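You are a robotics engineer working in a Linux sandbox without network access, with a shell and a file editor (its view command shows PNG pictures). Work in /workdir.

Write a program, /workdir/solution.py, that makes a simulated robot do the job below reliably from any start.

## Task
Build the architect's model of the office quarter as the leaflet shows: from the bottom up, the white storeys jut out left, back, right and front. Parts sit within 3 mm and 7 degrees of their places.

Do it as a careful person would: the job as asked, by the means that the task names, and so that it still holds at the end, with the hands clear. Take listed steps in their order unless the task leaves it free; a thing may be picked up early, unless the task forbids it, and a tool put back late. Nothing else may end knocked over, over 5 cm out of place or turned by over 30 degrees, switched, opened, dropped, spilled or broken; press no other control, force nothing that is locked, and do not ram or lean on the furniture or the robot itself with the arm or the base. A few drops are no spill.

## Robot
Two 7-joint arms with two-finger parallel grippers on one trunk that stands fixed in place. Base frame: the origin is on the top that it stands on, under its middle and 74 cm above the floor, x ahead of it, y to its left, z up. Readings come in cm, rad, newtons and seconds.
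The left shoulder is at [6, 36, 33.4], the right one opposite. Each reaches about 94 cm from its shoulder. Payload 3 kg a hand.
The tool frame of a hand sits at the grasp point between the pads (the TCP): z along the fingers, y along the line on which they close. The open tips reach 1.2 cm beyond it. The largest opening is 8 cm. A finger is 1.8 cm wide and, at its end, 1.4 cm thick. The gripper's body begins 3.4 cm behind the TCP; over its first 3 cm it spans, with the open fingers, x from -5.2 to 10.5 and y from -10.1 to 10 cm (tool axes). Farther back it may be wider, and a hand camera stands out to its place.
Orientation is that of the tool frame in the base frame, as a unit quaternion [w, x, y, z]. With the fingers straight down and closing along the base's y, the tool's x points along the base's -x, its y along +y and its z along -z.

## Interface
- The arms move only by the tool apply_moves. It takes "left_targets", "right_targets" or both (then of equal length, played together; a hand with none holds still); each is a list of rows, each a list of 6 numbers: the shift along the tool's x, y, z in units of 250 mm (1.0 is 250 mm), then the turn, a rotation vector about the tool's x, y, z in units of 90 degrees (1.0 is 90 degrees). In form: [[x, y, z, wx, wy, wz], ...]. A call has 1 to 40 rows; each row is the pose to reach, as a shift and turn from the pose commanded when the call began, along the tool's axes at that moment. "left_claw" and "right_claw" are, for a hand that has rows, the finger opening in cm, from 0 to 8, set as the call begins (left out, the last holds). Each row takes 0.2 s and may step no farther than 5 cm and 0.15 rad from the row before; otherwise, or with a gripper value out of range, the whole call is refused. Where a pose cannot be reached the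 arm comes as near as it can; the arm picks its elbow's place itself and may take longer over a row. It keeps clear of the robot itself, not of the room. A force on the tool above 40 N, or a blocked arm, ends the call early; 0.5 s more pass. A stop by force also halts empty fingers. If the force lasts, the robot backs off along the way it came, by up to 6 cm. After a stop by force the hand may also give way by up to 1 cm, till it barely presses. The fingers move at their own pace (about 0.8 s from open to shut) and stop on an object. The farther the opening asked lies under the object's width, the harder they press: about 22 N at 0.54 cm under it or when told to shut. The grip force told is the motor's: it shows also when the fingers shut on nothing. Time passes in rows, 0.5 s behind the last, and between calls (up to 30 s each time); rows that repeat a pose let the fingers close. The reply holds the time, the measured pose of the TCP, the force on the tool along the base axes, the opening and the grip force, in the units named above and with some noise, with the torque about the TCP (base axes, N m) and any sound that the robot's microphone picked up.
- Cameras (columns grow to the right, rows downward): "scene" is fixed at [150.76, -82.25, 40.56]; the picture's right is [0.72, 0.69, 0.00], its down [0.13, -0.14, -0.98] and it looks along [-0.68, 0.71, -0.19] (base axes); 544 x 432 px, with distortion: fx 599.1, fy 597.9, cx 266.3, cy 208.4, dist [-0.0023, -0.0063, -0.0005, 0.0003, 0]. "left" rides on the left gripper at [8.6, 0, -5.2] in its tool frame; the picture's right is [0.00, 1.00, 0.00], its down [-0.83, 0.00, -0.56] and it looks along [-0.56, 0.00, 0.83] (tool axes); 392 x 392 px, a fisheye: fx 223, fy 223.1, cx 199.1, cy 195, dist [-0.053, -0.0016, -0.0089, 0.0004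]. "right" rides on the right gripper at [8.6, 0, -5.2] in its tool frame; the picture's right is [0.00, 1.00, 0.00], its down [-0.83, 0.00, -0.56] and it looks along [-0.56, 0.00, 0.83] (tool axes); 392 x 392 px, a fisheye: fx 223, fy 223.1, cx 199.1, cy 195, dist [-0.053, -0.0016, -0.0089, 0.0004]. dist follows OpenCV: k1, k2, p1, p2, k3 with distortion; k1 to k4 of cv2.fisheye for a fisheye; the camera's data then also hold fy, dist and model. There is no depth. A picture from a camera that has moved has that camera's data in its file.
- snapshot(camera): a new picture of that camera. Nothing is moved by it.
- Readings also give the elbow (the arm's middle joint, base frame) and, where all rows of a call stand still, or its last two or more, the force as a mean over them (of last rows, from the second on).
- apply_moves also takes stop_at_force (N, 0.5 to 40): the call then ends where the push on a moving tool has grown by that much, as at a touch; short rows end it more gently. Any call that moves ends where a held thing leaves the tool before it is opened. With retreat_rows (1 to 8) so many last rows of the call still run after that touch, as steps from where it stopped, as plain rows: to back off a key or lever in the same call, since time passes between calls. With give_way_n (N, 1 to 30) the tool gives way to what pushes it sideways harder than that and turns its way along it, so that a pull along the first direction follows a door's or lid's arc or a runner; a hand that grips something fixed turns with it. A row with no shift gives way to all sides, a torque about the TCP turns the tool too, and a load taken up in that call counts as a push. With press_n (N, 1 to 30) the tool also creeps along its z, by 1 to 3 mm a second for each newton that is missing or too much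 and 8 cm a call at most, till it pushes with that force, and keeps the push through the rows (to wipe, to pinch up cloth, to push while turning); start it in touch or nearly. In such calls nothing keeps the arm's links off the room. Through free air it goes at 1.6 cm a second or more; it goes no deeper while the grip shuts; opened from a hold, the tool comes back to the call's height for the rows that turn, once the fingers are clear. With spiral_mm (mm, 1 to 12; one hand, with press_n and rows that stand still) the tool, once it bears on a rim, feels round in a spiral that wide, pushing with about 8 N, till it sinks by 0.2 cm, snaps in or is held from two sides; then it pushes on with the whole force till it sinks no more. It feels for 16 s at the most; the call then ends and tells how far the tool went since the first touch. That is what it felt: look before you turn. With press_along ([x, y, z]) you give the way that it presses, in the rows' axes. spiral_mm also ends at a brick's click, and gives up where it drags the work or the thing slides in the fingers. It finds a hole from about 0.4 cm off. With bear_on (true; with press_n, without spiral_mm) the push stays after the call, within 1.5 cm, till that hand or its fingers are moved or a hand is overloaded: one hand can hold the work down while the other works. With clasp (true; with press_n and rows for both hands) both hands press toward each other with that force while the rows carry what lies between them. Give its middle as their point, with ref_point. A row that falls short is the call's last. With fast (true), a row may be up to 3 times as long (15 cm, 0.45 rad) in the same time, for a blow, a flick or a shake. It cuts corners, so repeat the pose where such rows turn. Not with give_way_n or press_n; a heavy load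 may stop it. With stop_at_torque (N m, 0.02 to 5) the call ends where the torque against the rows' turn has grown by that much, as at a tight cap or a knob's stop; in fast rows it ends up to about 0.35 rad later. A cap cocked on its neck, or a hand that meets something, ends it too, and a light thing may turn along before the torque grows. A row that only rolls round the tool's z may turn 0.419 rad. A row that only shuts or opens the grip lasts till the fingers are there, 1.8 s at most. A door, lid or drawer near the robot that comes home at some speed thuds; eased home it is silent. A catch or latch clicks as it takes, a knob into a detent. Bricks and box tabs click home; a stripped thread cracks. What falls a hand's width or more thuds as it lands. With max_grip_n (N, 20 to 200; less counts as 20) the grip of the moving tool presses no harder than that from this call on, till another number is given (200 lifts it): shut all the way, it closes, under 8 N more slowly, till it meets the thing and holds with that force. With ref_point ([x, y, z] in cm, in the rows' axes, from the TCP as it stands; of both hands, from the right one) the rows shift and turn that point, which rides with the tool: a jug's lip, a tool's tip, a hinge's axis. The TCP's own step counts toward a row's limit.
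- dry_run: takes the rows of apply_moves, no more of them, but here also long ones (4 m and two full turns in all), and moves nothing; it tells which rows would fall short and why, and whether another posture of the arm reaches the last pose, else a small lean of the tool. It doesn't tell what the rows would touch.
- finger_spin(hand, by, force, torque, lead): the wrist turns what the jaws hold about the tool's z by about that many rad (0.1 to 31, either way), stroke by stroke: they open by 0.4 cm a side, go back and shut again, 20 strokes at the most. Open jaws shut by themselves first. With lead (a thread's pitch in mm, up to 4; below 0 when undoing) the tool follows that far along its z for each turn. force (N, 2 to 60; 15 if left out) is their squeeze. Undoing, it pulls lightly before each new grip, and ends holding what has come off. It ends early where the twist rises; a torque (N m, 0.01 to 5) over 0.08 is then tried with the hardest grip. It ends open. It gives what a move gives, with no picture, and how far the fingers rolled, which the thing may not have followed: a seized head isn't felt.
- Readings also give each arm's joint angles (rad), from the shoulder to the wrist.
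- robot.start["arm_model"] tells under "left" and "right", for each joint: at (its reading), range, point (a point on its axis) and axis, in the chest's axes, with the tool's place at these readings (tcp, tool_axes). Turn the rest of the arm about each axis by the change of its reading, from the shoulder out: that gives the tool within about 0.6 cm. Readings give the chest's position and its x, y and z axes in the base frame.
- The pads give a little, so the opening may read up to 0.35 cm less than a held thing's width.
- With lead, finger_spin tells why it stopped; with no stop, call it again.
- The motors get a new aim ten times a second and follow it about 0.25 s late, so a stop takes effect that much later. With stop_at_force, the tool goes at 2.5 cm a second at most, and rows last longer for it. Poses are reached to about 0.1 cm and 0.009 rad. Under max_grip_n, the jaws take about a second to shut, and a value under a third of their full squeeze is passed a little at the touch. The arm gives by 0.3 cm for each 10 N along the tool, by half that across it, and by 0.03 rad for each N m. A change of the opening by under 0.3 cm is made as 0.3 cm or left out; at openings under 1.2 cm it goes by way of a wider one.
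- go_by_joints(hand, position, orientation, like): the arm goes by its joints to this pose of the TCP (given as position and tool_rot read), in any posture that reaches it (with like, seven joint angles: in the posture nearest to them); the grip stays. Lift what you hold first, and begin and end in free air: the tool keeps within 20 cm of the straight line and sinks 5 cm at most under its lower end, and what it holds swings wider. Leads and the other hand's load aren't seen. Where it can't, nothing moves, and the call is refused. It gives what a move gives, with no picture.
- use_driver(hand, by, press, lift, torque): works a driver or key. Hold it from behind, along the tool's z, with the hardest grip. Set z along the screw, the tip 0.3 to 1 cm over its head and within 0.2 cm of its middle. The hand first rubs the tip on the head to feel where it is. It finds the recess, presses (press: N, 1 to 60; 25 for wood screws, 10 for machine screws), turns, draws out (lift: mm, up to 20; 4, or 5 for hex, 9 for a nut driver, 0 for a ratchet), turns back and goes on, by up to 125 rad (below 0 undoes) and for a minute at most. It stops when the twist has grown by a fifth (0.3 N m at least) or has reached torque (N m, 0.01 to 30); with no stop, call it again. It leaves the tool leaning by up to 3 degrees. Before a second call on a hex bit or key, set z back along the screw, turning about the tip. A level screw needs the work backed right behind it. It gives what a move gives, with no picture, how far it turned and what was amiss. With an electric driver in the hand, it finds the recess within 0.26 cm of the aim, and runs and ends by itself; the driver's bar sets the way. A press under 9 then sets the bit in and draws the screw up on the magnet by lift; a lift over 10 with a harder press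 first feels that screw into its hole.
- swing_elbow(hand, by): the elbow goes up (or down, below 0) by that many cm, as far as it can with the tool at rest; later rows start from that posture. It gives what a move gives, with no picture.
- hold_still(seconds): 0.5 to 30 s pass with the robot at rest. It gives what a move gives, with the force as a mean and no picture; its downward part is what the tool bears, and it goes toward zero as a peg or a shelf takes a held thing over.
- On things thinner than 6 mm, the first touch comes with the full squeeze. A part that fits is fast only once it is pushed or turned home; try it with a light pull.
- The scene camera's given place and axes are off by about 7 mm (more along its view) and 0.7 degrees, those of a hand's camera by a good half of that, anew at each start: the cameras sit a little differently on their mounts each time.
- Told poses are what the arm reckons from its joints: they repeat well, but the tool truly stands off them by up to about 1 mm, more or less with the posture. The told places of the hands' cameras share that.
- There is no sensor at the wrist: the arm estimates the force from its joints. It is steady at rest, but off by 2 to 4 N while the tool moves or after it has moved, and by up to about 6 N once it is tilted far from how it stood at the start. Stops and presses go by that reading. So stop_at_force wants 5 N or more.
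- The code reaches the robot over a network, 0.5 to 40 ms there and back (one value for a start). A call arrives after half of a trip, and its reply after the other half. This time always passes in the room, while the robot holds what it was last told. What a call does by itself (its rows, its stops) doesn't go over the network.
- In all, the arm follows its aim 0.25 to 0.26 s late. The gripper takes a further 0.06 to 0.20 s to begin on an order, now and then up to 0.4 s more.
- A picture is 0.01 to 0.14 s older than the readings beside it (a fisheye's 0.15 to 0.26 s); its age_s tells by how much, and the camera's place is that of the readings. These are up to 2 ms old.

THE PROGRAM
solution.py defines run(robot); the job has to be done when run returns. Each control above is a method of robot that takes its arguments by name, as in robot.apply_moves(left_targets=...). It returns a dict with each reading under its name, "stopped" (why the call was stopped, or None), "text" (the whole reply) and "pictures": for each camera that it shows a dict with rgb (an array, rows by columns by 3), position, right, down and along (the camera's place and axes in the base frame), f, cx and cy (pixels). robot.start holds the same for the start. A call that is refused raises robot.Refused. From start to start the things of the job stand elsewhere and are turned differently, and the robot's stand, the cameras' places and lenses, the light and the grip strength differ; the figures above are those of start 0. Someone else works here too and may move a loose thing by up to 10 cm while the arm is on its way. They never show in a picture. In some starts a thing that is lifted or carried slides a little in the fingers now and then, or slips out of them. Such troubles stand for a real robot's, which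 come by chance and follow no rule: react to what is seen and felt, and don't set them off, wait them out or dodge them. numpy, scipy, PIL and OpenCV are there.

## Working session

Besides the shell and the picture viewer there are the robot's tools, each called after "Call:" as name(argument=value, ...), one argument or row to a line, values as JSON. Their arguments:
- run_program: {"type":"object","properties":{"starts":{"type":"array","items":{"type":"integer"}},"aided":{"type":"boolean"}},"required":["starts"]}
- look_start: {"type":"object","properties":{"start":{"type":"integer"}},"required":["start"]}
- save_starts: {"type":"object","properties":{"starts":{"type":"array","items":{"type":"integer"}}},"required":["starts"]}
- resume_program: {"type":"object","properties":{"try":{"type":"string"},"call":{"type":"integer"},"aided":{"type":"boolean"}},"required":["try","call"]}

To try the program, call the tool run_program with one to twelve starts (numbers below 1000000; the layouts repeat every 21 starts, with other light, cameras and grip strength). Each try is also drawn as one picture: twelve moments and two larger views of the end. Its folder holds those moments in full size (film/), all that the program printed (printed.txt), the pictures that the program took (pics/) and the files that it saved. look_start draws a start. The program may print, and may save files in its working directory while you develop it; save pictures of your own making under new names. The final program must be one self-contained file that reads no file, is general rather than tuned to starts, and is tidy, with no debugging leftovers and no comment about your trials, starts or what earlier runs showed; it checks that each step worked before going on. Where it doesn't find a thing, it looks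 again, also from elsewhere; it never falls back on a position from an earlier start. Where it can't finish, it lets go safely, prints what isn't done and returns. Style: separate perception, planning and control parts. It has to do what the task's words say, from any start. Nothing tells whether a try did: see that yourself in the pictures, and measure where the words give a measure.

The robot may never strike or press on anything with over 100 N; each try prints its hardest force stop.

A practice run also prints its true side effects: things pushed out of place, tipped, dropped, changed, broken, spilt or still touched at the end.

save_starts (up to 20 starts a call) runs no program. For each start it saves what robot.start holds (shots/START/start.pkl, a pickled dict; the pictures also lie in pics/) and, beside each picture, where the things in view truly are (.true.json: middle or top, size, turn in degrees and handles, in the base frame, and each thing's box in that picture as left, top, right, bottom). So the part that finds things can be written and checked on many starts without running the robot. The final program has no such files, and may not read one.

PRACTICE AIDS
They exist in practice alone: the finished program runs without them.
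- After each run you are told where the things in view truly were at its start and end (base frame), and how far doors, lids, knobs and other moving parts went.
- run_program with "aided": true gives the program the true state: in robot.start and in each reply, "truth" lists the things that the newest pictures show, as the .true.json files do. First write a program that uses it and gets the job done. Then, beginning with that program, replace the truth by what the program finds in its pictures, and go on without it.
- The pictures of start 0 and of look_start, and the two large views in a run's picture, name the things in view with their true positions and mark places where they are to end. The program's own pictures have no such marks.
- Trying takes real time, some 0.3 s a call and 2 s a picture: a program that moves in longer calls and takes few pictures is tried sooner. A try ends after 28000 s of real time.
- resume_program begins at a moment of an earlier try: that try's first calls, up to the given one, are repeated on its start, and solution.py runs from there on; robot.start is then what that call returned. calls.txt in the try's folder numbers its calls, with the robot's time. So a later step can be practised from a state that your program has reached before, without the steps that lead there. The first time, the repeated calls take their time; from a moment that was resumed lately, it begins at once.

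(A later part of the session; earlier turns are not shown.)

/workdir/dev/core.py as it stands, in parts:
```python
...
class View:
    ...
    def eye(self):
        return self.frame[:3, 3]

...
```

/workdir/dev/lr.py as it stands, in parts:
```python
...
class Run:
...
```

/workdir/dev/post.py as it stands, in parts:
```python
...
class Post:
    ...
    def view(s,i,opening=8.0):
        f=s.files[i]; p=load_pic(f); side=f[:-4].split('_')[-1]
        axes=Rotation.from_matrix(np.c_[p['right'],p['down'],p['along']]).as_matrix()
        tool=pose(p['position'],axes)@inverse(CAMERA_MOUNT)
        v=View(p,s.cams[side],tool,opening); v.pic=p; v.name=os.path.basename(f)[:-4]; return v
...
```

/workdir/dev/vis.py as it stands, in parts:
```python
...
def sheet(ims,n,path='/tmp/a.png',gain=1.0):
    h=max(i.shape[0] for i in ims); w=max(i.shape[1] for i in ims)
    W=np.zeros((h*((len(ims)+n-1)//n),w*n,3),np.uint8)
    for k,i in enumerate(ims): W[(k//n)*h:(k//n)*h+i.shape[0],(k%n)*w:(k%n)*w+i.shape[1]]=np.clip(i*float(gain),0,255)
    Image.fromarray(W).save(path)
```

```bash
cd /workdir; cat src/4_planning.py | sed -n 1,420p
```

```text
# ======================================================================================
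# Planning
# ======================================================================================

POINTING_DOWN = np.diag([-1.0, 1.0, -1.0])
PAD_MIDDLE, FINGERTIP, DRAG_OPENING, DRAG_SINK = 0.33, 1.22, 1.2, 0.8
STAND_OFF = 7.0
HOVER, HIGH_HOVER, LONGEST_SLIDE = 1.2, 3.5, 2.4
LIFTS, WAY_UP = (0.7, 1.5, 3.0), np.arange(0.7, 14, 1.2)
LEAST_GAP, CRUISE_GAP, CRUISE_FLOOR, ELBOW_ROOM = 0.1, 1.5, 7.5, 4.5
FREE_AIR, FREE_REACH = 36.0, 52.0
ROW_SHIFT, ROW_TURN = 4.5, 0.135
HANDOVER_COST, GOOD_MEETING, BLIND_COST, DETOUR_COST, TAKE_DOWN_COST = 6.0, 2.0, 8.0, 17.0, 7.0

# The tilts at which a part may be set down, each with its cost.
BLOCK_RESTS, PEG_RESTS = ((0, 0), (90, 3), (-90, 3), (180, 9)), ((0, 8), (90, 3), (73, 3.5))

# The hand behind its fingers, in the tool frame and with a margin: palm, plug box, camera, its stalk and wrist.
HAND_BACK = Body.wrapped([
    Solid([(x * half, y * 10.4, z) for x in (-1, 1) for y in (-1, 1) for half, z in ((2.15, -3.3), (3.3, -10.5))]),
    Solid.box((-5.45, -2.0, -8.3), (-2.0, 2.0, -4.15)),
    Solid.box((6.9, -1.6, -8.5), (10.85, 1.6, -4.6)),
    Solid.box((2.0, -1.3, -10.3), (8.5, 1.3, -6.3)),
    Solid.box((-4.7, -9.8, -16.3), (4.7, 9.8, -10.5)),
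    Solid.box((-5.2, -5.2, -27), (5.2, 5.2, -16.3))], 1.6)

# Balls that make up the forearm: each one's share of the way from the elbow to the wrist, and its bulge to the side.
LINK_BALLS = ((0, 0), (0.25, 0), (0.5, 0), (0.75, 0), (1, 0), (0.54, 3.0), (0.77, 5.5), (1, 7.5))
LINK_RADIUS, ELBOW_BULGE = 6.5, 6.5

# The arms keep out of the room that the cameras do not survey, at both sides, at the back and behind the trunk,
# and off the side where the other one is parked.
UNSEEN = Body([Solid.box((-200, 65.3, 0), (200, 200, 200)), Solid.box((-200, -200, 0), (200, -65.3, 200)),
               Solid.box((-200, -200, 0), (-14.5, 200, 200)), Solid.box((-200, -17, 0), (-1, 17, 200))])
CROSS_REACH, SIDE_REACH = 35.0, 63.6


@lru_cache(maxsize=None)
def hand_body(opening):
    return Body.joined([Body.wrapped(finger_solids(opening), 0.5), HAND_BACK])


@lru_cache(maxsize=None)
def hand_corners(opening):
    return np.vstack([solid.corners for solid in finger_solids(opening)[::3] + HAND_BACK.solids])


class Grasp:
    """A way to hold a part: the tool's pose in the part's frame, and the width between the pads."""

    def __init__(self, shape, hold, width, cost=0.0, firm=True):
        self.shape, self.hold, self.width, self.cost, self.firm = shape, hold, width, cost, firm
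        self.hand = hand_body(round(width, 1))

    @cached_property
    def fits(self):
        """Whether the hand touches the part with its pads only."""
        body, ajar = self.shape.body, hand_body(round(min(8.0, self.width + 0.6), 1))
        return (body.gap(hand_body(round(self.width + 0.2, 1)), self.hold) > 0.02
                and all(body.gap(ajar, backed(self.hold, distance)) > 0.1 for distance in (0.7, 1.5, 3)))

    @cached_property
    def hides_trunk(self):
        """Whether the hand's camera sees a tree so much from above that the crown covers the trunk."""
        return self.shape is TREE and degrees_between(transform(self.hold, CAMERA_MOUNT[:3, 3]) - 0.7 * EZ, EZ) < 30


# An arm at a part that lies at a frame, with the opening for the way there and back.
Stance = namedtuple("Stance", "cost arm frame grasp opening")
# A part's way from where it is taken to where it is left, which is its seat or a free spot. With a
# handover, the meeting holds the stances of the giver and the taker.
Plan = namedtuple("Plan", "cost thing pick meeting drop seats")
# A part's slide by a shift, under the fingertips of an arm that touches it at a tool pose.
Drag = namedtuple("Drag", "cost thing arm tool shift")
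# What a hand holds, with the grasp as it is now and as it was at first.
Load = namedtuple("Load", "thing grasp first_grasp")


class Arm:
    """An arm's kinematics, with its latest readings and what it holds."""

    def __init__(self, side, model, chest):
        self.side, self.camera = side, Camera()
        self.rest, self.limits = np.array(model["at"]), np.array(model["range"])
        self.points, self.axes = transform(chest, model["point"]), np.array(model["axis"]) @ chest[:3, :3].T
        self.rest_tool = chest @ pose(model["tcp"], np.array(model["tool_axes"]).T)
        self.shoulder = self.points[0]
        self.outward = np.sign(self.shoulder[1])
        self.parking = pose(self.shoulder + (44, 11 * self.outward + 3, -3),
                            turn(EZ, -90 * self.outward) @ POINTING_DOWN)
        self.tool = self.commanded = self.rest_tool
        self.joints, self.opening, self.squeeze, self.bearing, self.load = self.rest, 8.0, 0.0, 0.0, None

    def forward(self, joints):
        """For each row of joint angles the tool's rotation and position, and the joints' points and axes."""
        rotation, shift = np.tile(np.eye(3), (len(joints), 1, 1)), np.zeros((len(joints), 3))
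        spins = ((joints - self.rest)[..., None] * self.axes).reshape(-1, 3)
        turns = Rotation.from_rotvec(spins).as_matrix().reshape(-1, 7, 3, 3)
        points, axes = np.zeros((2, len(joints), 7, 3))
        for joint in range(7):
            points[:, joint], axes[:, joint] = rotation @ self.points[joint] + shift, rotation @ self.axes[joint]
            rotation = rotation @ turns[:, joint]
            shift = points[:, joint] - rotation @ self.points[joint]
        return rotation @ self.rest_tool[:3, :3], rotation @ self.rest_tool[:3, 3] + shift, points, axes

    def solve(self, tools, joints, rounds, raising=0.0):
        """Moves rows of joint angles towards tool poses, raising the elbow at a rate; also tells which arrived."""
        for _ in range(rounds):
            rotation, position, points, axes = self.forward(joints)
            error = np.c_[(tools[:, :3, 3] - position) / 40,
                          Rotation.from_matrix(tools[:, :3, :3] @ rotation.transpose(0, 2, 1)).as_rotvec()]
            size = np.linalg.norm(error, axis=1)
            if size.max() < 0.004:
                break
            jacobian = np.concatenate([np.cross(axes, position[:, None] - points) / 40, axes], 2)
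            pull = -raising * joints * (0, 0, 1, 0, 0, 0, 0) * np.clip(10 * size, 0, 1)[:, None]
            wanted = error * np.minimum(1, 0.3 / (size + 1e-9))[:, None] - np.einsum("njk,nj->nk", jacobian, pull)
            square = jacobian.transpose(0, 2, 1) @ jacobian + 0.002 * np.eye(6)
            joints = joints + pull + (jacobian @ np.linalg.solve(square, wanted[..., None]))[..., 0]
        return joints, size < 0.01

    def postures(self, tools):
        """Joint angles for tool poses, with the elbow up; also tells which poses they reach."""
        joints = np.tile([0, 0.45, 0, 1.95, 0, 0.8, 0], (len(tools), 1))
        joints[:, 0] = np.radians(heading(tools[:, :3, 3] - self.shoulder)) * self.axes[0, 2]
        rotation, _, _, axes = self.forward(joints)
        spin = wrapped_degrees(tool_yaw(tools[:, :3, :3]) - tool_yaw(rotation))
        joints[:, 6] = np.radians(spin) * np.sign(axes[:, 6, 2])
        joints, reached = self.solve(tools, joints, 16, 0.15)
        middle = self.limits[6].mean()
        joints[:, 6] = middle + np.radians(wrapped_degrees(np.degrees(joints[:, 6] - middle)))
        return joints, reached

    def slack(self, joints):
        """The least angle by which the joints stay off their limits and the elbow off its full stretch."""
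        return np.minimum(np.minimum(joints - self.limits[:, 0], self.limits[:, 1] - joints).min(1),
                          joints[:, 3] - 0.55)

    def links(self, joints):
        """The middles of balls that make up the elbow and the forearm."""
        _, _, points, axes = self.forward(joints)
        elbow, wrist = points[:, 3], points[:, 5]
        forearm = [elbow + share * (wrist - elbow) - bulge * axes[:, 5] for share, bulge in LINK_BALLS]
        caps = [elbow + side * ELBOW_BULGE * axes[:, 3] for side in (-1, 1)]
        return np.stack(forearm + caps + [points[:, 2]], 1)

    @staticmethod
    def links_clear(links, obstacles):
        return obstacles.distances(links.reshape(-1, 3), LINK_RADIUS).reshape(len(links), -1).min(1) >= LINK_RADIUS

    def strain(self, tools, obstacles):
        """A cost for each tool pose, without end where the arm cannot take it."""
        joints, reached = self.postures(tools)
        slack, links = self.slack(joints), self.links(joints)
        cost = 4 * (1 - slack / 0.7).clip(0) ** 2 + (1 - joints[:, 5] / 0.3).clip(0) + 0.3 * joints[:, 4] ** 2
        cost += (np.linalg.norm(tools[:, :2, 3] - self.shoulder[:2], axis=1) / 80) ** 2 + 0.03 * joints[:, 6] ** 2
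        sides = np.c_[tools[:, 1, :3] @ hand_corners(8.0).T + tools[:, 1, 3:],
                      links[:, :, 1] - LINK_RADIUS * self.outward]
        inside = ((-self.outward * sides).max(1) < CROSS_REACH) & ((self.outward * sides).max(1) < SIDE_REACH)
        return np.where(reached & (slack > 0.15) & inside & self.links_clear(links, obstacles), cost, np.inf)

    def can_follow(self, tools, obstacles):
        """Whether the arm gets through the tool poses from its present posture, no nearer to limits than it is now."""
        joints = [self.joints[None]]
        least = min(0.03, self.slack(joints[0])[0] - 0.02)
        for tool in tools:
            step, reached = self.solve(tool[None], joints[-1], 5)
            if not reached[0] or self.slack(step)[0] < least:
                return False
            joints.append(step)
        gaps = obstacles.distances(self.links(np.vstack(joints)).reshape(-1, 3), LINK_RADIUS).reshape(len(joints), -1)
        return gaps.min() >= gaps[0].min() - 0.5

    @property
    def sag(self):
        """How far the elbow has wandered round from its highest place, as an angle of the upper arm."""
        return abs(self.joints[2] - self.postures(self.tool[None])[0][0, 2])

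    @property
    def is_parked(self):
        return np.linalg.norm(twist_between(self.tool, self.parking) * (1, 1, 1, 10, 10, 10)) < 2

    @property
    def load_frame(self):
        return self.tool @ inverse(self.load.grasp.hold)

    def hold_at(self, frame):
        """Notes that the load is at a frame now."""
        thing, grasp, first_grasp = self.load
        self.load = Load(thing, Grasp(thing.shape, inverse(frame) @ self.tool, grasp.width), first_grasp)
        thing.move_to(frame)

    @property
    def holding(self):
        """The stance in which the arm holds its load now."""
        return Stance(0.0, self, self.load_frame, self.load.grasp, None)

    def moving_body(self, opening=None):
        """The hand with its load, in the tool frame."""
        hand = hand_body(round(self.opening if opening is None else opening, 1))
        if self.load is None:
            return hand
        return Body.joined([hand, self.load.thing.shape.body.placed(inverse(self.load.grasp.hold))])

    def standing_body(self):
        """The hand with its load, and the forearm, where they are now."""
        balls = [Solid.box(link - LINK_RADIUS * 0.8, link + LINK_RADIUS * 0.8)
                 for link in self.links(self.joints[None])[0]]
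        return Body.joined([self.moving_body().placed(self.tool), Body(balls)])


def swing_vectors(rotations):
    """The rotation vectors that lean a tool from straight down to its direction."""
    along = rotations[..., 2]
    return unit(np.cross(-EZ, along)) * np.arccos(np.clip(-along[..., 2:], -1, 1))


def tool_yaw(rotations):
    upright = Rotation.from_rotvec(-swing_vectors(rotations)).as_matrix() @ rotations
    return heading(-upright[..., 0])


def eased(rows):
    """Shares of a way that takes so many rows at full speed, with slower rows at both ends."""
    for count in itertools.count(1):
        steps = np.minimum(0.3 * np.minimum(np.arange(count) + 1, count - np.arange(count)), 1)
        if steps.sum() >= rows:
            return np.cumsum(steps) / steps.sum()


def leg(start, end, long_way=False, stride=ROW_SHIFT):
    """Tool poses from start to end; the tool turns about the vertical the short way round, or the long."""
    swings = swing_vectors(np.array([start[:3, :3], end[:3, :3]]))
    yaw = tool_yaw(start[:3, :3])
    spin = wrapped_degrees(tool_yaw(end[:3, :3]) - yaw)
    spin -= 360 * np.sign(spin) * long_way
    shift = end[:3, 3] - start[:3, 3]
    rows = max(np.linalg.norm(shift) / stride,
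               (np.radians(abs(spin)) + np.linalg.norm(swings[1] - swings[0])) / ROW_TURN)
    return [pose(start[:3, 3] + share * shift,
                 Rotation.from_rotvec(swings[0] + share * (swings[1] - swings[0])).as_matrix()
                 @ turn(EZ, yaw + share * spin) @ POINTING_DOWN) for share in eased(rows) if rows > 0.003]


@lru_cache(maxsize=None)
def grasps(shape):
    result = []
    for grip in shape.grips:
        for closing in [EY] if grip.closing is None else [grip.closing, -grip.closing]:
            for pitch, setback in itertools.product(range(0, 360, 15), grip.setbacks):
                along = turn(closing, pitch) @ (EZ if closing[2] == 0 else EX)
                hold = pose(grip.point - (PAD_MIDDLE + setback) * along,
                            np.c_[np.cross(closing, along), closing, along])
                result.append(Grasp(shape, hold, grip.width, grip.cost + 0.8 * setback, grip.firm))
    return result


def crowding(gap, comfort=0.8):
    return 3 * max(0.0, 1 - gap / comfort) ** 2


def approach(obstacles, tool, width, least=LEAST_GAP):
    """The cost of bringing the hand to a tool pose along its fingers and closing it there, with the best opening."""
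    if obstacles.gap(hand_body(round(width, 1)), tool) < least:
        return np.inf, None
    options = [(np.inf, None)]
    for margin, cost in ((1.8, 0), (1.1, 0.4), (0.6, 1.5)):
        opening = round(min(8.0, width + margin), 1)
        hand = hand_body(opening)
        if cost < min(options)[0] and obstacles.gap(hand, tool) >= least:
            gap = min(obstacles.gap(hand, backed(tool, distance)) for distance in (0.5, 1.5, 3, 5, STAND_OFF))
            if gap >= least:
                options.append((cost + crowding(gap - least + LEAST_GAP), opening))
    return min(options)


@lru_cache(maxsize=None)
def pairings(give, take):
    """Ways for two hands to hold a part at once, as cost, the taker's turn about the part and both openings."""
    options, giving = [], give.hand.placed(give.hold)
    for symmetry in give.shape.symmetries[::3 if give.shape.is_round else 1]:
        hold = symmetry @ take.hold
        if 55 < degrees_between(hold[:3, 2], give.hold[:3, 2]) < 140:
            cost, opening = approach(giving, hold, take.width, 0.35)
            more, release = approach(take.hand.placed(hold), give.hold, give.width, 0.35) if opening else (0, None)
            if release:
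                options.append((cost + more + 0.7 * (1 - hold[:3, 0] @ give.hold[:3, 2]), symmetry, opening, release))
    return sorted(options, key=lambda option: option[0])


def rolled_level(shape, frame):
    """A round part's pose, turned about its own axis so that its y lies level."""
    level = np.cross(EZ, frame[:3, 2])
    if not shape.is_round or np.linalg.norm(level) < 0.02:
        return frame
    return pose(frame[:3, 3], np.c_[np.cross(unit(level), frame[:3, 2]), unit(level), frame[:3, 2]])


def unpropped(shape, frame):
    """A part's pose on the board once nothing props it up any more."""
    if shape.is_round or levelled(shape, frame) is not None:
        return frame
    rotation = rotation_onto(frame[:3, 2] * np.sign(frame[2, 2]), EZ) @ frame[:3, :3]
    flat = anchored(shape, transform(frame, shape.anchor), rotation)
    return raised(flat, BOARD_TOP - transform(flat, shape.skin)[:, 2].min())


def meets(thing, body, lifts):
    """Whether a thing runs into a body when it is raised by one of the lifts."""
    resting = min(body.gap(thing.shape.body, thing.frame), 0)
    return any(body.gap(thing.shape.body, raised(thing.frame, lift)) < resting - 0.2 for lift in lifts)


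def sweep(frame, shift):
    """Frames on the way from a frame along a shift."""
    return [shifted(frame, share * shift) for share in np.linspace(0, 1, 2 + int(np.linalg.norm(shift)))]


def touching_tools(thing):
    """Tool poses at which the fingertips rest on the top of a part."""
    top = np.r_[transform(thing.frame, thing.shape.anchor)[:2], thing.body.skin[:, 2].max()]
    rotations = [yaw @ POINTING_DOWN @ turn(EY, pitch) for yaw in yaws(15) for pitch in (0, -20, 20, -40, 40)]
    return np.array([pose(top - rotation @ (-0.9 * np.sign(rotation[2, 0].round(3)), 0, FINGERTIP), rotation)
                     for rotation in rotations])


class Site:
    """The frames at which a part is taken or may be left, and the arms' stances there.

    The tool leans no more than the steepest angle, keeps the least gap, also when it is raised by each of the
    rises, and should have the focus in sight.
    """

    def __init__(self, shape, frames, obstacles, steepest, costs=0.0, focus=None, least=LEAST_GAP, blind_cost=0.0,
                 rises=(1, 2.5, 4, 6)):
        self.shape, self.frames, self.obstacles, self.steepest, self.costs = shape, frames, obstacles, steepest, costs
        self.focus, self.least, self.blind_cost, self.rises = focus, least, blind_cost, rises
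        self.stances, self.approaches, self.variant_costs = {}, {}, {}

    def lean_costs(self, grasp):
        lean = degrees_between(self.frames[:, :3, :3] @ grasp.hold[:3, 2], -EZ)
        costs = (lean / 30) ** 2 + lean / 40 + self.costs + self.blind_cost * grasp.hides_trunk
        return np.where(lean <= self.steepest, costs, np.inf)

    def open_costs(self, grasp):
        """The lean costs, without end where a corner of the hand would be too near to something."""
        if grasp not in self.variant_costs:
            costs = self.variant_costs[grasp] = self.lean_costs(grasp)
            variants, corners = np.flatnonzero(np.isfinite(costs)), hand_corners(round(min(8.0, grasp.width + 0.6), 1))
            if len(variants):
                points = np.vstack([transform(tool, corners) for tool in self.frames[variants] @ grasp.hold])
                gaps = self.obstacles.distances(points, 0.2).reshape(len(variants), -1).min(1)
                costs[variants[gaps < self.least]] = np.inf
        return self.variant_costs[grasp].copy()

    def approach(self, grasp, variant):
        key = grasp, variant
        if key not in self.approaches:
            tool = self.frames[variant] @ grasp.hold
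            cost, opening = approach(self.obstacles, tool, grasp.width, self.least)
            if opening and any(self.obstacles.gap(grasp.hand, raised(tool, rise)) < self.least for rise in self.rises):
                cost = np.inf
            if cost < np.inf and self.focus is not None:
                for height, blind_cost in ((2.0, 3.0), (0.0, 0.7)):
                    eye = transform(raised(tool, height), CAMERA_MOUNT[:3, 3])
                    cost += blind_cost * any(solid.hides(eye, self.focus[None])[0] for solid in self.obstacles.solids)
            self.approaches[key] = cost, opening
        return self.approaches[key]

    def stance(self, arm, grasp):
        """The arm's cheapest stance with a grasp; its cost is without end if there is none."""
        key = arm, grasp
        if key not in self.stances:
            best, costs = Stance(np.inf, arm, None, grasp, None), self.open_costs(grasp)
            variants = np.flatnonzero(np.isfinite(costs))
            if len(variants):
                tools = self.frames[variants] @ grasp.hold
                strains = arm.strain(np.r_[tools, [backed(tool, STAND_OFF) for tool in tools]], self.obstacles)
                costs[variants] += strains.reshape(2, -1).max(0)
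            for variant in np.argsort(costs):
                if costs[variant] >= best.cost:
                    break
                cost, opening = self.approach(grasp, variant)
                if costs[variant] + cost < best.cost:
                    best = Stance(costs[variant] + cost, arm, self.frames[variant], grasp, opening)
            self.stances[key] = best
        return self.stances[key]


class Way:
    """Finds paths for a moving body among obstacles. One that escapes may begin too near, if it gets no nearer.

    On its way across, the body stays clear even if it hangs lower by the droop.
    """

    def __init__(self, body, obstacles, escapes, droop=0.0):
        self.body, self.obstacles, self.escapes, self.droop = body, obstacles, escapes, droop

    def straight(self, start, end, least, long_way=False):
        """Tool poses that keep the least gap, in shorter rows where it is narrow; else None."""
        tools, narrowest = leg(start, end, long_way), CRUISE_GAP
        widest = self.obstacles.gap(self.body, start) if self.escapes else np.inf
        for tool in tools:
            gap = self.obstacles.gap(self.body, tool)
            if gap < min(least, widest - 0.1):
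                return None
            narrowest, widest = min(narrowest, gap), max(widest, gap)
        return tools if narrowest >= CRUISE_GAP else leg(start, end, long_way, ROW_SHIFT / 3)

    def near(self, start, end, resting):
        """A straight path that comes no closer to things than the body is at a resting pose."""
        return self.straight(start, end, min(self.obstacles.gap(self.body, resting) - 0.15, LEAST_GAP))

    def clear_below(self, tools):
        return not self.droop or all(self.obstacles.gap(self.body, raised(tool, -self.droop)) >= LEAST_GAP
                                     for tool in tools)

    def over(self, start, goal):
        """Paths that go up, across and down, the lowest first."""
        twist, least = twist_between(start, goal), CRUISE_GAP
```

```bash
cd /workdir; sed -n 420,800p src/4_planning.py
```

```text
        twist, least = twist_between(start, goal), CRUISE_GAP
        nearby = np.linalg.norm(twist[:2]) < 3 and np.linalg.norm(twist[3:]) < 0.2
        if nearby:
            narrowest = min(self.obstacles.gap(self.body, end) for end in (start, goal))
            least = np.clip(0.8 * narrowest, LEAST_GAP, CRUISE_GAP)
        for height in np.arange(min(start[2, 3], goal[2, 3]), 46, 2.5):
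            first, last = (raised(end, max(0, height - end[2, 3])) for end in (start, goal))
            for long_way in (False, True):
                lowest = min((self.body.skin @ tool[2, :3]).min() + tool[2, 3]
                             for tool in [first] + leg(first, last, long_way))
                high_enough = lowest >= CRUISE_FLOOR or (nearby and not long_way)
                across = self.straight(first, last, least, long_way) if high_enough else None
                if across is not None and (nearby or self.clear_below(across)):
                    up, down = self.near(start, first, start), self.near(last, goal, goal)
                    if up is None or down is None:
                        return
                    yield up + across + down


class Planner:
    """Chooses grasps, handovers, viewpoints and routes that keep clear of what is known."""

    def __init__(self, world, arms):
        self.world, self.arms = world, arms
        self.failures = []

    def other(self, arm):
        return next(other for other in self.arms if other is not arm)

    def obstacles(self, without=()):
        return Body.joined([TABLE, UNSEEN] + [thing.body for thing in self.world.things if thing not in without])

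    def route(self, arm, goal, opening=None):
        """Tool poses to a goal, or None if there is no way. At either end the hand may first draw back."""
        body, obstacles = arm.moving_body(opening), Body.joined([self.obstacles(), self.other(arm).standing_body()])
        manners = (0, 0, False), (6, 0, False), (0, 6, False), (6, 6, False), (12, 12, False), (0, 0, True)
        for out, back, escapes in manners:
            way = Way(body, obstacles, escapes, LONGEST_SLIDE if arm.load and not escapes else 0.0)
            start, end = backed(arm.tool, out), backed(goal, back)
            leaving, arriving = way.near(arm.tool, start, arm.tool), way.near(end, goal, goal)
            if leaving is not None and arriving is not None:
                for tools in itertools.islice(way.over(start, end), 8):
                    if arm.can_follow(leaving + tools + arriving + [goal], way.obstacles):
                        return leaving + tools + arriving
        return None

    def way_up(self, arm):
        """Tool poses into free air well away from the shoulder, whatever the elbow does on the way; else None."""
        way = Way(arm.moving_body(), Body.joined([self.obstacles(), self.other(arm).standing_body()]), True)
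        outward = (arm.tool[:3, 3] - arm.shoulder) * (1, 1, 0)
        above = raised(arm.tool, max(0, FREE_AIR - arm.tool[2, 3]))
        further = shifted(above, unit(outward) * max(0, FREE_REACH - np.linalg.norm(outward)))
        return next(itertools.chain(way.over(arm.tool, further), [way.near(arm.tool, above, arm.tool)]))

    def viewpoints(self, arms, eye, target, yaw=None):
        """Arms and tool poses that put a camera at the eye and look at the target, the easiest first."""
        obstacles, options = self.obstacles(), []
        uprights = yaws(30, yaw or 0, (yaw or 0) + 359) @ POINTING_DOWN
        rotations = np.array([rotation_onto(upright @ CAMERA_MOUNT[:3, 2], unit(target - eye)) @ upright
                              for upright in uprights])
        tools = np.array([pose(eye - rotation @ CAMERA_MOUNT[:3, 3], rotation) for rotation in rotations])
        leans = degrees_between(rotations[..., 2], -EZ)
        for arm in arms:
            wish = tool_yaw(arm.tool[:3, :3]) if yaw is None else yaw
            costs = arm.strain(tools, obstacles) + np.where(leans < 46, (leans / 40) ** 2, np.inf)
            costs += np.abs(wrapped_degrees(tool_yaw(rotations) - wish)) / (120 if yaw is None else 20)
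            costs += np.linalg.norm(arm.tool[:3, 3] - eye) / 40
            body = arm.moving_body(8.0 if arm.load is None else None)
            options += [(cost, arm, tool) for cost, tool in zip(costs, tools) if cost < np.inf
                        and obstacles.gap(body, tool) >= CRUISE_GAP
                        and transform(tool, body.skin)[:, 2].min() >= CRUISE_FLOOR]
        return [option[1:] for option in sorted(options, key=lambda option: option[0])]

    def note_failure(self, stance):
        self.failures.append((stance.arm, stance.frame @ stance.grasp.hold))

    def doubted(self, stance):
        """The stance, at a higher cost for each time that one at its place has failed, and more so if it was alike."""
        if stance.frame is None:
            return stance
        twists = [(arm, twist_between(tool, stance.frame @ stance.grasp.hold)) for arm, tool in self.failures]
        doubt = sum(2.0 if arm is stance.arm and np.linalg.norm(twist[3:]) < 0.3 else 0.7
                    for arm, twist in twists if np.linalg.norm(twist[:3]) < 1.5)
        return stance._replace(cost=stance.cost + doubt)

    def source(self, thing, ignored=(), least=LEAST_GAP, foreseen=()):
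        """The site at which a loose part is taken. It has no stances if the model overhangs the part."""
        frames = rolled_level(thing.shape, thing.frame) @ thing.shape.symmetries
        obstacles = Body.joined([self.obstacles([thing, *ignored]), *foreseen])
        model = [*foreseen, *(other.body for other in self.world.seated.values())]
        cost = np.inf if any(meets(thing, body, WAY_UP) for body in model) else 0.0
        return Site(thing.shape, frames, obstacles, 62, cost, focus=thing.centre + 0.3 * EZ, least=least)

    def seat(self, index, ignored):
        step, aim = STEPS[index], self.world.aim(index)
        return Site(step.shape, aim @ step.shape.symmetries, self.obstacles(ignored), 95,
                    focus=aim[:3, 3] + (step.depth + 0.3) * EZ, blind_cost=BLIND_COST)

    def free_spots(self, thing, shunned, least, holder):
        """A site with the roomiest spots of the board near a part but far from shunned points, and its rests there."""
        shape, board = thing.shape, self.world.board
        spots = transform(board.frame, grid((0, 0, RACK_TOP), BOARD.corners.max(0)[:2] - shape.radius - 2, 1.5))
        others = [solid for solid in self.world.solids(thing) if solid is not board.body.solids[0]]
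        room = Body(others).distances(spots, shape.radius + 4) - shape.radius
        costs = 2 * (1 - room / 4) ** 2 + np.linalg.norm(spots - thing.centre, axis=1) / 30 + 50 * (room < 0.3)
        for point in shunned:
            costs += (16 - np.linalg.norm(spots - point, axis=1)).clip(0)
        costs += sum(1 - large.body.distances(spots, 12) / 12 for large in (self.world.leaflet, self.world.plinth))
        costs += (np.abs(spots[:, 1]) > 45) + (spots[:, 0] < 40)
        if holder:
            costs += (-holder.outward * spots[:, 1] - 16).clip(0)
        rests = [(turn(EX, tilt), cost) for tilt, cost in (PEG_RESTS if shape.is_peg else BLOCK_RESTS)]
        frames, frame_costs = [], []
        for _ in range(3):
            spot, cost = spots[costs.argmin()], costs.min()
            costs[np.linalg.norm(spots - spot, axis=1) < 8] = np.inf
            for (rest, rest_cost), yaw in itertools.product(rests, yaws(30)):
                frame = pose(spot - yaw @ rest @ shape.centre, yaw @ rest)
                frame = raised(frame, BOARD_TOP - transform(frame, shape.skin)[:, 2].min())
                if not shape.is_round or shape.is_peg or abs(rest[2, 2]) > 0.5:
                    for symmetry in shape.symmetries[::6 if shape.is_round else 4]:
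                        frames.append(frame @ symmetry)
                        frame_costs.append(cost + rest_cost)
        return Site(shape, np.array(frames), self.obstacles([thing]), 62, np.array(frame_costs), least=least)

    def stances(self, site, budget, target=None, firm=True):
        """The stances at a site within a budget, cheapest first; with a target, those that may suit that too."""
        result, sites = [], [site, target] if target else [site]
        for grasp in grasps(site.shape):
            spare = budget - grasp.cost
            if (grasp.firm or not firm) and sum(each.lean_costs(grasp).min() for each in sites) <= spare \
                    and grasp.fits and sum(each.open_costs(grasp).min() for each in sites) <= spare:
                result += [self.doubted(site.stance(arm, grasp)) for arm in self.arms]
        result = [stance._replace(cost=stance.cost + stance.grasp.cost) for stance in result]
        return sorted((stance for stance in result if stance.cost < np.inf), key=lambda stance: stance.cost)

    def meeting(self, thing, give, take):
        """The cost and the two stances for passing a part between the arms, or None."""
        obstacles = self.obstacles([thing])
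        for cost, symmetry, opening, release in pairings(give.grasp, take.grasp)[:2]:
            frames, costs = self.meeting_frames(give, symmetry @ take.grasp.hold)
            sides = [(give.arm, give.grasp.hold), (take.arm, symmetry @ take.grasp.hold)]
            for arm, hold in sides:
                tools = np.r_[frames @ hold, frames @ backed(hold, STAND_OFF)]
                costs += arm.strain(tools, obstacles).reshape(2, -1).max(0) / 2
            for index in np.argsort(costs)[:np.isfinite(costs).sum()]:
                tools = [frames[index] @ hold for _, hold in sides]
                if all(obstacles.gap(hand_body(4.0), tool) >= CRUISE_GAP + 0.4
                       and transform(tool, HAND_BACK.skin)[:, 2].min() > CRUISE_FLOOR for tool in tools):
                    return cost + costs[index], (give._replace(frame=frames[index], opening=release),
                                                 take._replace(frame=frames[index] @ symmetry, opening=opening))
        return None

    def meeting_frames(self, give, other_hold):
        """Poses of a part in the air, with their costs, at which the two hands that hold it form a V."""
        ours, theirs = give.grasp.hold[:3, 2], other_hold[:3, 2]
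        up, aside = -unit(ours + theirs), unit(theirs - ours) * give.arm.outward
        upright = np.array([np.cross(aside, up), aside, up])
        frames, costs = [], []
        for spot, height, yaw, lean in itertools.product(grid(self.world.board.centre * (1, 0, 0), (0, 12), 12),
                                                         (15, 21, 32), (-25, 0, 25), (0, 20)):
            rotation = turn(EZ, yaw) @ turn(EY, lean) @ upright
            frames.append(pose(spot + height * EZ - rotation @ give.grasp.hold[:3, 3], rotation))
            costs.append((height - 15) / 12 + 0.5 * (np.linalg.norm((spot - self.world.plinth.centre)[:2]) < 14))
        return np.array(frames), np.array(costs)

    def direct_plans(self, thing, picks, target, seats):
        drops = [self.doubted(target.stance(pick.arm, pick.grasp)) for pick in picks]
        return [Plan(pick.cost + drop.cost, thing, pick, None, drop, seats)
                for pick, drop in zip(picks, drops) if drop.cost < np.inf]

    def handover_plans(self, thing, picks, drops, budget):
        pairs = [(pick.cost + drop.cost + HANDOVER_COST, pick, drop)
                 for pick in picks for drop in drops if pick.arm is not drop.arm]
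        plans, best = [], np.inf
        for cost, pick, drop in sorted(pairs, key=lambda pair: pair[0]):
            if cost > min(budget, best - GOOD_MEETING):
                break
            if any(cost + pairing[0] + 0.5 < best for pairing in pairings(pick.grasp, drop.grasp)) \
                    and (meeting := self.meeting(thing, pick, drop)):
                plans.append(Plan(cost + meeting[0], thing, pick, meeting[1], drop, True))
                best = min(best, plans[-1].cost)
        return plans

    def plan_seating(self, index, things, ignored=(), held=None):
        """The cheapest plan that takes one of the things, or the one held in a stance, to a step's seat."""
        sites = [(thing, None if held else self.source(thing, ignored), self.seat(index, [thing, *ignored]))
                 for thing in things]
        best = None
        for budget in (0.7, 2, 4, 7, 11, 16):
            plans = []
            for thing, source, target in sites:
                picks = [held] if held else self.stances(source, budget, target)
                plans += self.direct_plans(thing, picks, target, True)
                if budget > HANDOVER_COST:
                    spare = (budget - HANDOVER_COST) / 2 + 1
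                    picks = [held] if held else self.stances(source, spare)
                    plans += self.handover_plans(thing, picks, self.stances(target, spare), budget + 3)
            best = min(plans, key=lambda plan: plan.cost, default=None)
            if best and best.cost <= 1.2 * budget + 1.8:
                break
        return best

    def plan_set_down(self, thing, held=None, shunned=(), least=LEAST_GAP):
        """The cheapest plan that takes a thing, or the one held in a stance, to a free spot."""
        target = self.free_spots(thing, shunned, least if held else LEAST_GAP, held and held.arm)
        source = None if held else self.source(thing, least=least)
        for budget in (3, 7, 12):
            picks = [held] if held else self.stances(source, budget, firm=False)
            picks = [pick for arm in self.arms for pick in [pick for pick in picks if pick.arm is arm][:4]]
            plans = self.direct_plans(thing, picks, target, False)
            if plans:
                return min(plans, key=lambda plan: plan.cost)
        return None

    def plan_straightening(self, index):
        """The cheapest stance at the crown of a leaning tree from which it can be set upright, or None."""
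        thing = self.world.seated[index]
        site = Site(TREE, rolled_level(TREE, thing.frame) @ TREE.symmetries, self.obstacles([thing]), 80,
                    focus=thing.centre + 0.3 * EZ, rises=[0.3])
        righting = self.world.righting(index, thing.frame)
        for stance in (stance for budget in (0.7, 2, 4, 7, 12)
                       for stance in self.stances(site, budget, firm=budget < 7)):
            tool, grasp = righting @ stance.frame @ stance.grasp.hold, stance.grasp
            by_crown = 4 * PEG_RADIUS < grasp.width and abs(grasp.hold[2, 1]) < 0.1
            if by_crown and approach(site.obstacles, tool, grasp.width)[1]:
                return stance
        return None

    def covering(self, thing):
        """The loose parts that lie on a thing."""
        return [other for other in self.world.loose if other is not thing and meets(thing, other.body, LIFTS)]

    def on_seat(self, index):
        """The loose parts that lie on or over a step's seat."""
        body, aim = STEPS[index].shape.body, self.world.aim(index)
        return [thing for thing in self.world.loose
                if min(thing.body.gap(body, raised(aim, lift)) for lift in (0, 1.5, 3)) < 0.2]

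    def uppermost(self, things):
        """The things and all that lies on them, from the top down."""
        pile = list(dict.fromkeys(things))
        for thing in pile:
            pile += [other for other in self.covering(thing) if other not in pile]
        return sorted(pile, key=lambda thing: -thing.centre[2])

    def neighbours(self, things):
        """The other loose parts that lie close to one of the things, from the top down."""
        return self.uppermost(other for other in self.world.loose if other not in things and any(
            other.body.distances(thing.body.skin, ELBOW_ROOM).min() < ELBOW_ROOM for thing in things))

    def crowd_round(self, index, things):
        """The loose parts that keep the hand from the best way to do a step, and the points where they do."""
        wish = self.plan_seating(index, things, self.world.loose)
        if wish is None:
            return [], []
        stances = wish.pick, wish.drop
        return [other for other in self.world.loose if other is not wish.thing and any(
            approach(other.body, stance.frame @ stance.grasp.hold, stance.grasp.width)[0] > 2 for stance in stances)
        ], [stance.frame[:3, 3] for stance in stances]

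    def detours(self, index, free, covers, desperate):
        """Plans, or None for each that fails, that make a step easier by moving a part to a free spot."""
        for thing in covers:
            yield self.plan_set_down(thing)
        for thing in free:
            yield None if thing.moves else self.plan_set_down(thing)
        crowd, points = self.crowd_round(index, free)
        for thing in sorted(crowd, key=lambda thing: thing.moves):
            yield None if thing.moves > 1 else self.plan_set_down(thing, shunned=points)
        for least, thing in itertools.product((0.0, -0.2), covers + free + crowd) if desperate else ():
            yield self.plan_set_down(thing, shunned=[thing.centre], least=least)

    def plan_rescue(self, thing):
        """A plan that takes a part away if the growing model would shut it in; else None."""
        world = self.world
        if world.plinth.body.distances(thing.centre[None], 12)[0] >= 12 or self.covering(thing):
            return None
        last = max(index for index, step in enumerate(STEPS) if step.shape is thing.shape)
        model = [STEPS[index].shape.body.placed(world.place(index)) for index in range(last)]
        site = self.source(thing, world.loose, foreseen=model)
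        for stance in (stance for budget in (0.5, 3, 7, 10) for stance in self.stances(site, budget, firm=False)):
            if approach(Body.joined([UNSEEN, *model]), stance.frame @ stance.grasp.hold, stance.grasp.width, 0.5)[1]:
                return None
        return self.plan_set_down(thing)

    def plan_step(self, index):
        """The next thing to carry for a step: its part, or first a part to a spot where it is not in the way."""
        on_seat = self.on_seat(index)
        covers = {thing: [other for other in on_seat if other is not thing] + self.covering(thing)
                  for thing in self.world.loose if thing.shape is STEPS[index].shape}
        free = [thing for thing in covers if not covers[thing]]
        plan = self.plan_seating(index, free)
        if plan and plan.cost < DETOUR_COST:
            return plan
        pile = self.uppermost(itertools.chain(*covers.values()) if covers else on_seat)
        return next(filter(None, self.detours(index, free, pile, plan is None)), plan)

    def taking_cost(self, thing, frame):
        """The cost of taking a part if it lay at a frame, without end unless that is easy."""
        site = self.source(Thing(thing.shape, frame), [thing])
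        return next((stance.cost for budget in (1, 4) for stance in self.stances(site, budget)), np.inf)

    def slides(self, thing, obstacles):
        """The shifts, shortest first, by which a part may slide without meeting anything or leaving the board."""
        board, body, lifted = self.world.board.frame, thing.shape.body, raised(thing.frame, 0.3)

        def overhang(shift):
            return (np.abs(transform(inverse(board), thing.centre + shift)) - BOARD.corners.max(0))[:2].max()

        least = min(obstacles.gap(body, lifted), LEAST_GAP) - 0.05
        for length, yaw in itertools.product((3, 5, 8, 12, 16), yaws(15, heading(board[:3, 0]), 720)[:24]):
            shift = length * yaw[:, 0]
            if overhang(shift) < max(overhang(0) + 0.5, -1.5) \
                    and all(obstacles.gap(body, frame) >= least for frame in sweep(lifted, shift)):
                yield shift

    def plan_drag(self, thing):
        """The cheapest slide that makes a part easy to take, or None. On the plinth it would drag that along."""
        if thing.body.skin[:, 2].min() > BOARD_TOP + PLINTH_TOP / 2 or self.covering(thing):
            return None
        obstacles, hand, tools = self.obstacles([thing]), hand_body(DRAG_OPENING), touching_tools(thing)
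        leans = degrees_between(tools[:, :3, 2], -EZ)

        def clear(tool, shift):
            return all(obstacles.gap(hand, frame) > 0.2 for frame in sweep(raised(tool, -DRAG_SINK), shift))

        free = np.array([clear(tool, STAND_OFF * EZ) for tool in tools])
        plans, worst = [], self.taking_cost(thing, thing.frame) - 1
        for shift in self.slides(thing, obstacles) if free.any() else ():
            cost = np.linalg.norm(shift) / 3
            if cost > min((plan.cost for plan in plans), default=worst) - 2:
                break
            cost += self.taking_cost(thing, shifted(unpropped(thing.shape, thing.frame), shift))
            for arm in self.arms if cost < worst else ():
                ends = np.r_[tools, [shifted(tool, shift) for tool in tools]]
                costs = np.where(free, arm.strain(ends, obstacles).reshape(2, -1).max(0) + leans / 20, np.inf)
                drags = (Drag(cost + costs[index], thing, arm, tools[index], shift)
                         for index in np.argsort(costs)[:np.isfinite(costs).sum()]
                         if clear(tools[index], shift) and clear(shifted(tools[index], shift), STAND_OFF * EZ))
                plans += itertools.islice(drags, 1)
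        return min(plans, key=lambda plan: plan.cost, default=None)

    def hindrances(self, make_plan, steps):
        """Few of the seated steps, the last first, that make a plan much dearer than it would be without them."""
        def cost(removed):
            with self.world.without(removed):
                plan = make_plan()
            return plan.cost if plan else np.inf

        removed = set(steps)
        if not removed or cost([]) <= (bearable := cost(removed) + TAKE_DOWN_COST):
            return []
        for index in sorted(removed, key=lambda index: (-self.world.burden(index), not STEPS[index].shape.is_peg)):
            if STEPS[index].carrier not in removed and cost(removed - {index}) <= bearable:
                removed.remove(index)
        return sorted(removed, reverse=True)

    def shutting_in(self, thing):
        """The seated steps that keep the hands from a loose part."""
        return self.hindrances(partial(self.plan_set_down, thing, shunned=[thing.centre]), self.world.seated)

    def hemming_in(self, index):
        """The later steps that keep the hands from a step's seat, or from the tree that leans there."""
        def stance():
            if index in self.world.seated:
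                return self.plan_straightening(index)
            site = self.seat(index, self.world.loose)
            return next((stance for budget in (2, 7, 12) for stance in self.stances(site, budget)), None)

        return self.hindrances(stance, [other for other in self.world.seated if other > index])
```

```bash
cd /workdir; cat src/5_control.py; cd dev; python3 - <<'E'
from scene import *
r=Run('027_start1036'); ims=[]
for n in range(203,219):
    im=r.P[n]['pic']['rgb'].copy(); v=r.view(n)
    cv2.putText(im,'%d eye %s'%(n,v.eye.round(0)),(3,385),0,.5,(255,255,0)); ims.append(im)
vis.sheet(ims,4)
E
```

```text
# ======================================================================================
# Control
# ======================================================================================

TOUCH_FORCE, PRESS_FORCE = 8.0, 20.0
SQUEEZE = 1.0
GIVE_PER_NEWTON = 0.03


class Trouble(Exception):
    """Something did not go as planned. The spot, if there is one, is where to look again."""

    def __init__(self, text, spot=None):
        super().__init__(text)
        self.spot = spot


class Moved(Trouble):
    """A thing is not where it was."""


class Missed(Trouble):
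    """A hand did not get hold of a part."""


class NoWay(Trouble):
    """A hand has no clear way to its goal."""


class Driver:
    """Moves the arms and keeps their readings."""

    def __init__(self, robot):
        self.robot = robot
        start = robot.start
        chest = pose(start["chest position"], np.array(start["chest axes"]).T)
        self.arms = [Arm(side, start["arm_model"][side], chest) for side in ("left", "right")]
        self.read(start)
        for arm in self.arms:
            arm.commanded = arm.tool

    def read(self, reply):
        for arm in self.arms:
            rotation = Rotation.from_quat(np.roll(reply[f"{arm.side}_tool_rot"], -1)).as_matrix()
            arm.tool = pose(reply[f"{arm.side}_position"], rotation)
            arm.joints = np.array(reply[f"{arm.side}_joint angles"])
            arm.opening, arm.squeeze = reply[f"{arm.side}_opening"], reply[f"{arm.side}_grasp_force"]
            arm.bearing = reply[f"{arm.side}_ft_force"][2]

    def picture(self, arm):
        return View(self.robot.snapshot(camera=arm.side)["pictures"][arm.side], arm.camera, arm.tool, arm.opening)

    @staticmethod
    def grips(arm, width):
        return arm.squeeze > 5 and max(width - 0.6, 0.08) < arm.opening < width + 0.4

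    def check_loads(self):
        for arm in self.arms:
            if arm.load and not self.grips(arm, arm.load.grasp.width):
                name, spot, arm.load = arm.load.thing.shape.name, arm.load_frame[:3, 3], None
                raise Trouble(f"the {name} slipped out of the fingers", spot)

    def command(self, name, **arguments):
        """Makes a call and takes in its readings. Returns why it was stopped, or None."""
        try:
            reply = getattr(self.robot, name)(**arguments)
        except self.robot.Refused as refusal:
            raise Trouble(f"a move was refused: {refusal}") from refusal
        self.read(reply)
        return reply["stopped"]

    def play(self, arm, tools, opening=None, **options):
        """Runs through tool poses, in as few calls as may be. Returns why it was stopped, or None.

        Rows count from the pose last commanded, which is reckoned from both the rows and the readings.
        """
        if opening is not None:
            options[f"{arm.side}_claw"] = float(np.clip(opening, 0, 8))
        while tools:
            steps = inverse(arm.commanded) @ np.array(tools[:40])
            spins = Rotation.from_matrix(steps[:, :3, :3]).as_rotvec()
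            count = np.argmax(np.r_[np.linalg.norm(spins, axis=1) > 2.6, True])
            rows = np.c_[steps[:, :3, 3] / 25, spins / (np.pi / 2)][:count].round(7)
            stopped = self.command("apply_moves", **{f"{arm.side}_targets": rows.tolist()}, **options)
            short = twist_between(arm.tool, tools[count - 1])
            arm.commanded = arm.tool if stopped else twisted(arm.tool, 0.65 * short, arm.tool[:3, 3])
            if not stopped and (np.linalg.norm(short[:3]) > 0.8 or np.linalg.norm(short[3:]) > 0.05):
                stopped = "the arm fell short"
                arm.commanded = tools[count - 1] if arm.bearing > TOUCH_FORCE else arm.tool
            self.check_loads()
            if stopped:
                return stopped
            tools = tools[count:]
        return None

    def travel(self, arm, tools, opening=None):
        """Follows tool poses through free air and comes to rest."""
        stopped = self.play(arm, tools + (tools[-1:] or [arm.tool]) * 2, opening)
        if stopped:
            raise Trouble(f"the {arm.side} arm did not get through: {stopped}", arm.tool[:3, 3])

    @staticmethod
    def line(start, goal, stride):
        twist = twist_between(start, goal)
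        count = int(np.ceil(max(np.linalg.norm(twist[:3]) / stride, np.linalg.norm(twist[3:]) / 0.05, 1)))
        return [twisted(start, twist * (row + 1) / count, start[:3, 3]) for row in range(count)]

    def glide(self, arm, goal, stride=1.0):
        """Goes straight and slowly to a tool pose, where nothing is expected in the way."""
        self.travel(arm, self.line(arm.commanded, goal, stride))

    def feel(self, arm, goal, stride, force=TOUCH_FORCE):
        """Goes straight towards a tool pose. Tells whether a touch ended that."""
        return bool(self.play(arm, self.line(arm.commanded, goal, stride) + [goal] * 2, stop_at_force=force))

    def feel_round(self, arm, force):
        """Presses straight down and feels round in a spiral for a hole."""
        self.play(arm, [arm.commanded] * 2, press_n=force, spiral_mm=4, press_along=(-EZ @ arm.tool[:3, :3]).tolist())

    def wipe(self, arm, shift):
        """Moves the fingertips level by a shift while they bear on what they touch, unless that sticks."""
        start = raised(arm.commanded, -GIVE_PER_NEWTON * max(TOUCH_FORCE - arm.bearing, 0))
        self.play(arm, [start] * 3)
        self.feel(arm, shifted(start, shift), 0.5, PRESS_FORCE)

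    def relieve(self, arm, lift=0.0):
        """Raises the hand till it no longer bears on its load, and by a lift more."""
        rise = np.clip(GIVE_PER_NEWTON * arm.bearing, 0, 0.8) + lift
        if rise > 0.1:
            goal = raised(arm.commanded, rise)
            self.play(arm, self.line(arm.commanded, goal, 0.2) + [goal] * 2)
            arm.commanded = arm.tool

    def raise_elbow(self, arm):
        """Takes up the posture with the elbow on top, at the same tool pose."""
        orientation = np.roll(Rotation.from_matrix(arm.tool[:3, :3]).as_quat(), 1)
        with contextlib.suppress(Trouble):
            self.command("go_by_joints", hand=arm.side, position=arm.tool[:3, 3].tolist(),
                         orientation=orientation.tolist(),
                         like=arm.postures(arm.tool[None])[0][0].tolist())
        arm.commanded = arm.tool
        self.check_loads()

    def set_opening(self, arm, opening):
        self.play(arm, [arm.commanded] * 2, opening)

    def close_on(self, arm, width):
        """Closes the fingers on a thing of a width. Tells whether they hold it."""
        self.set_opening(arm, width - SQUEEZE)
        if not self.grips(arm, width):
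            self.command("hold_still", seconds=1.0)
        return self.grips(arm, width)

    def release(self, arm, opening):
        arm.load = None
        self.set_opening(arm, opening)
        if arm.opening < opening - 0.3:
            self.command("hold_still", seconds=1.0)
```

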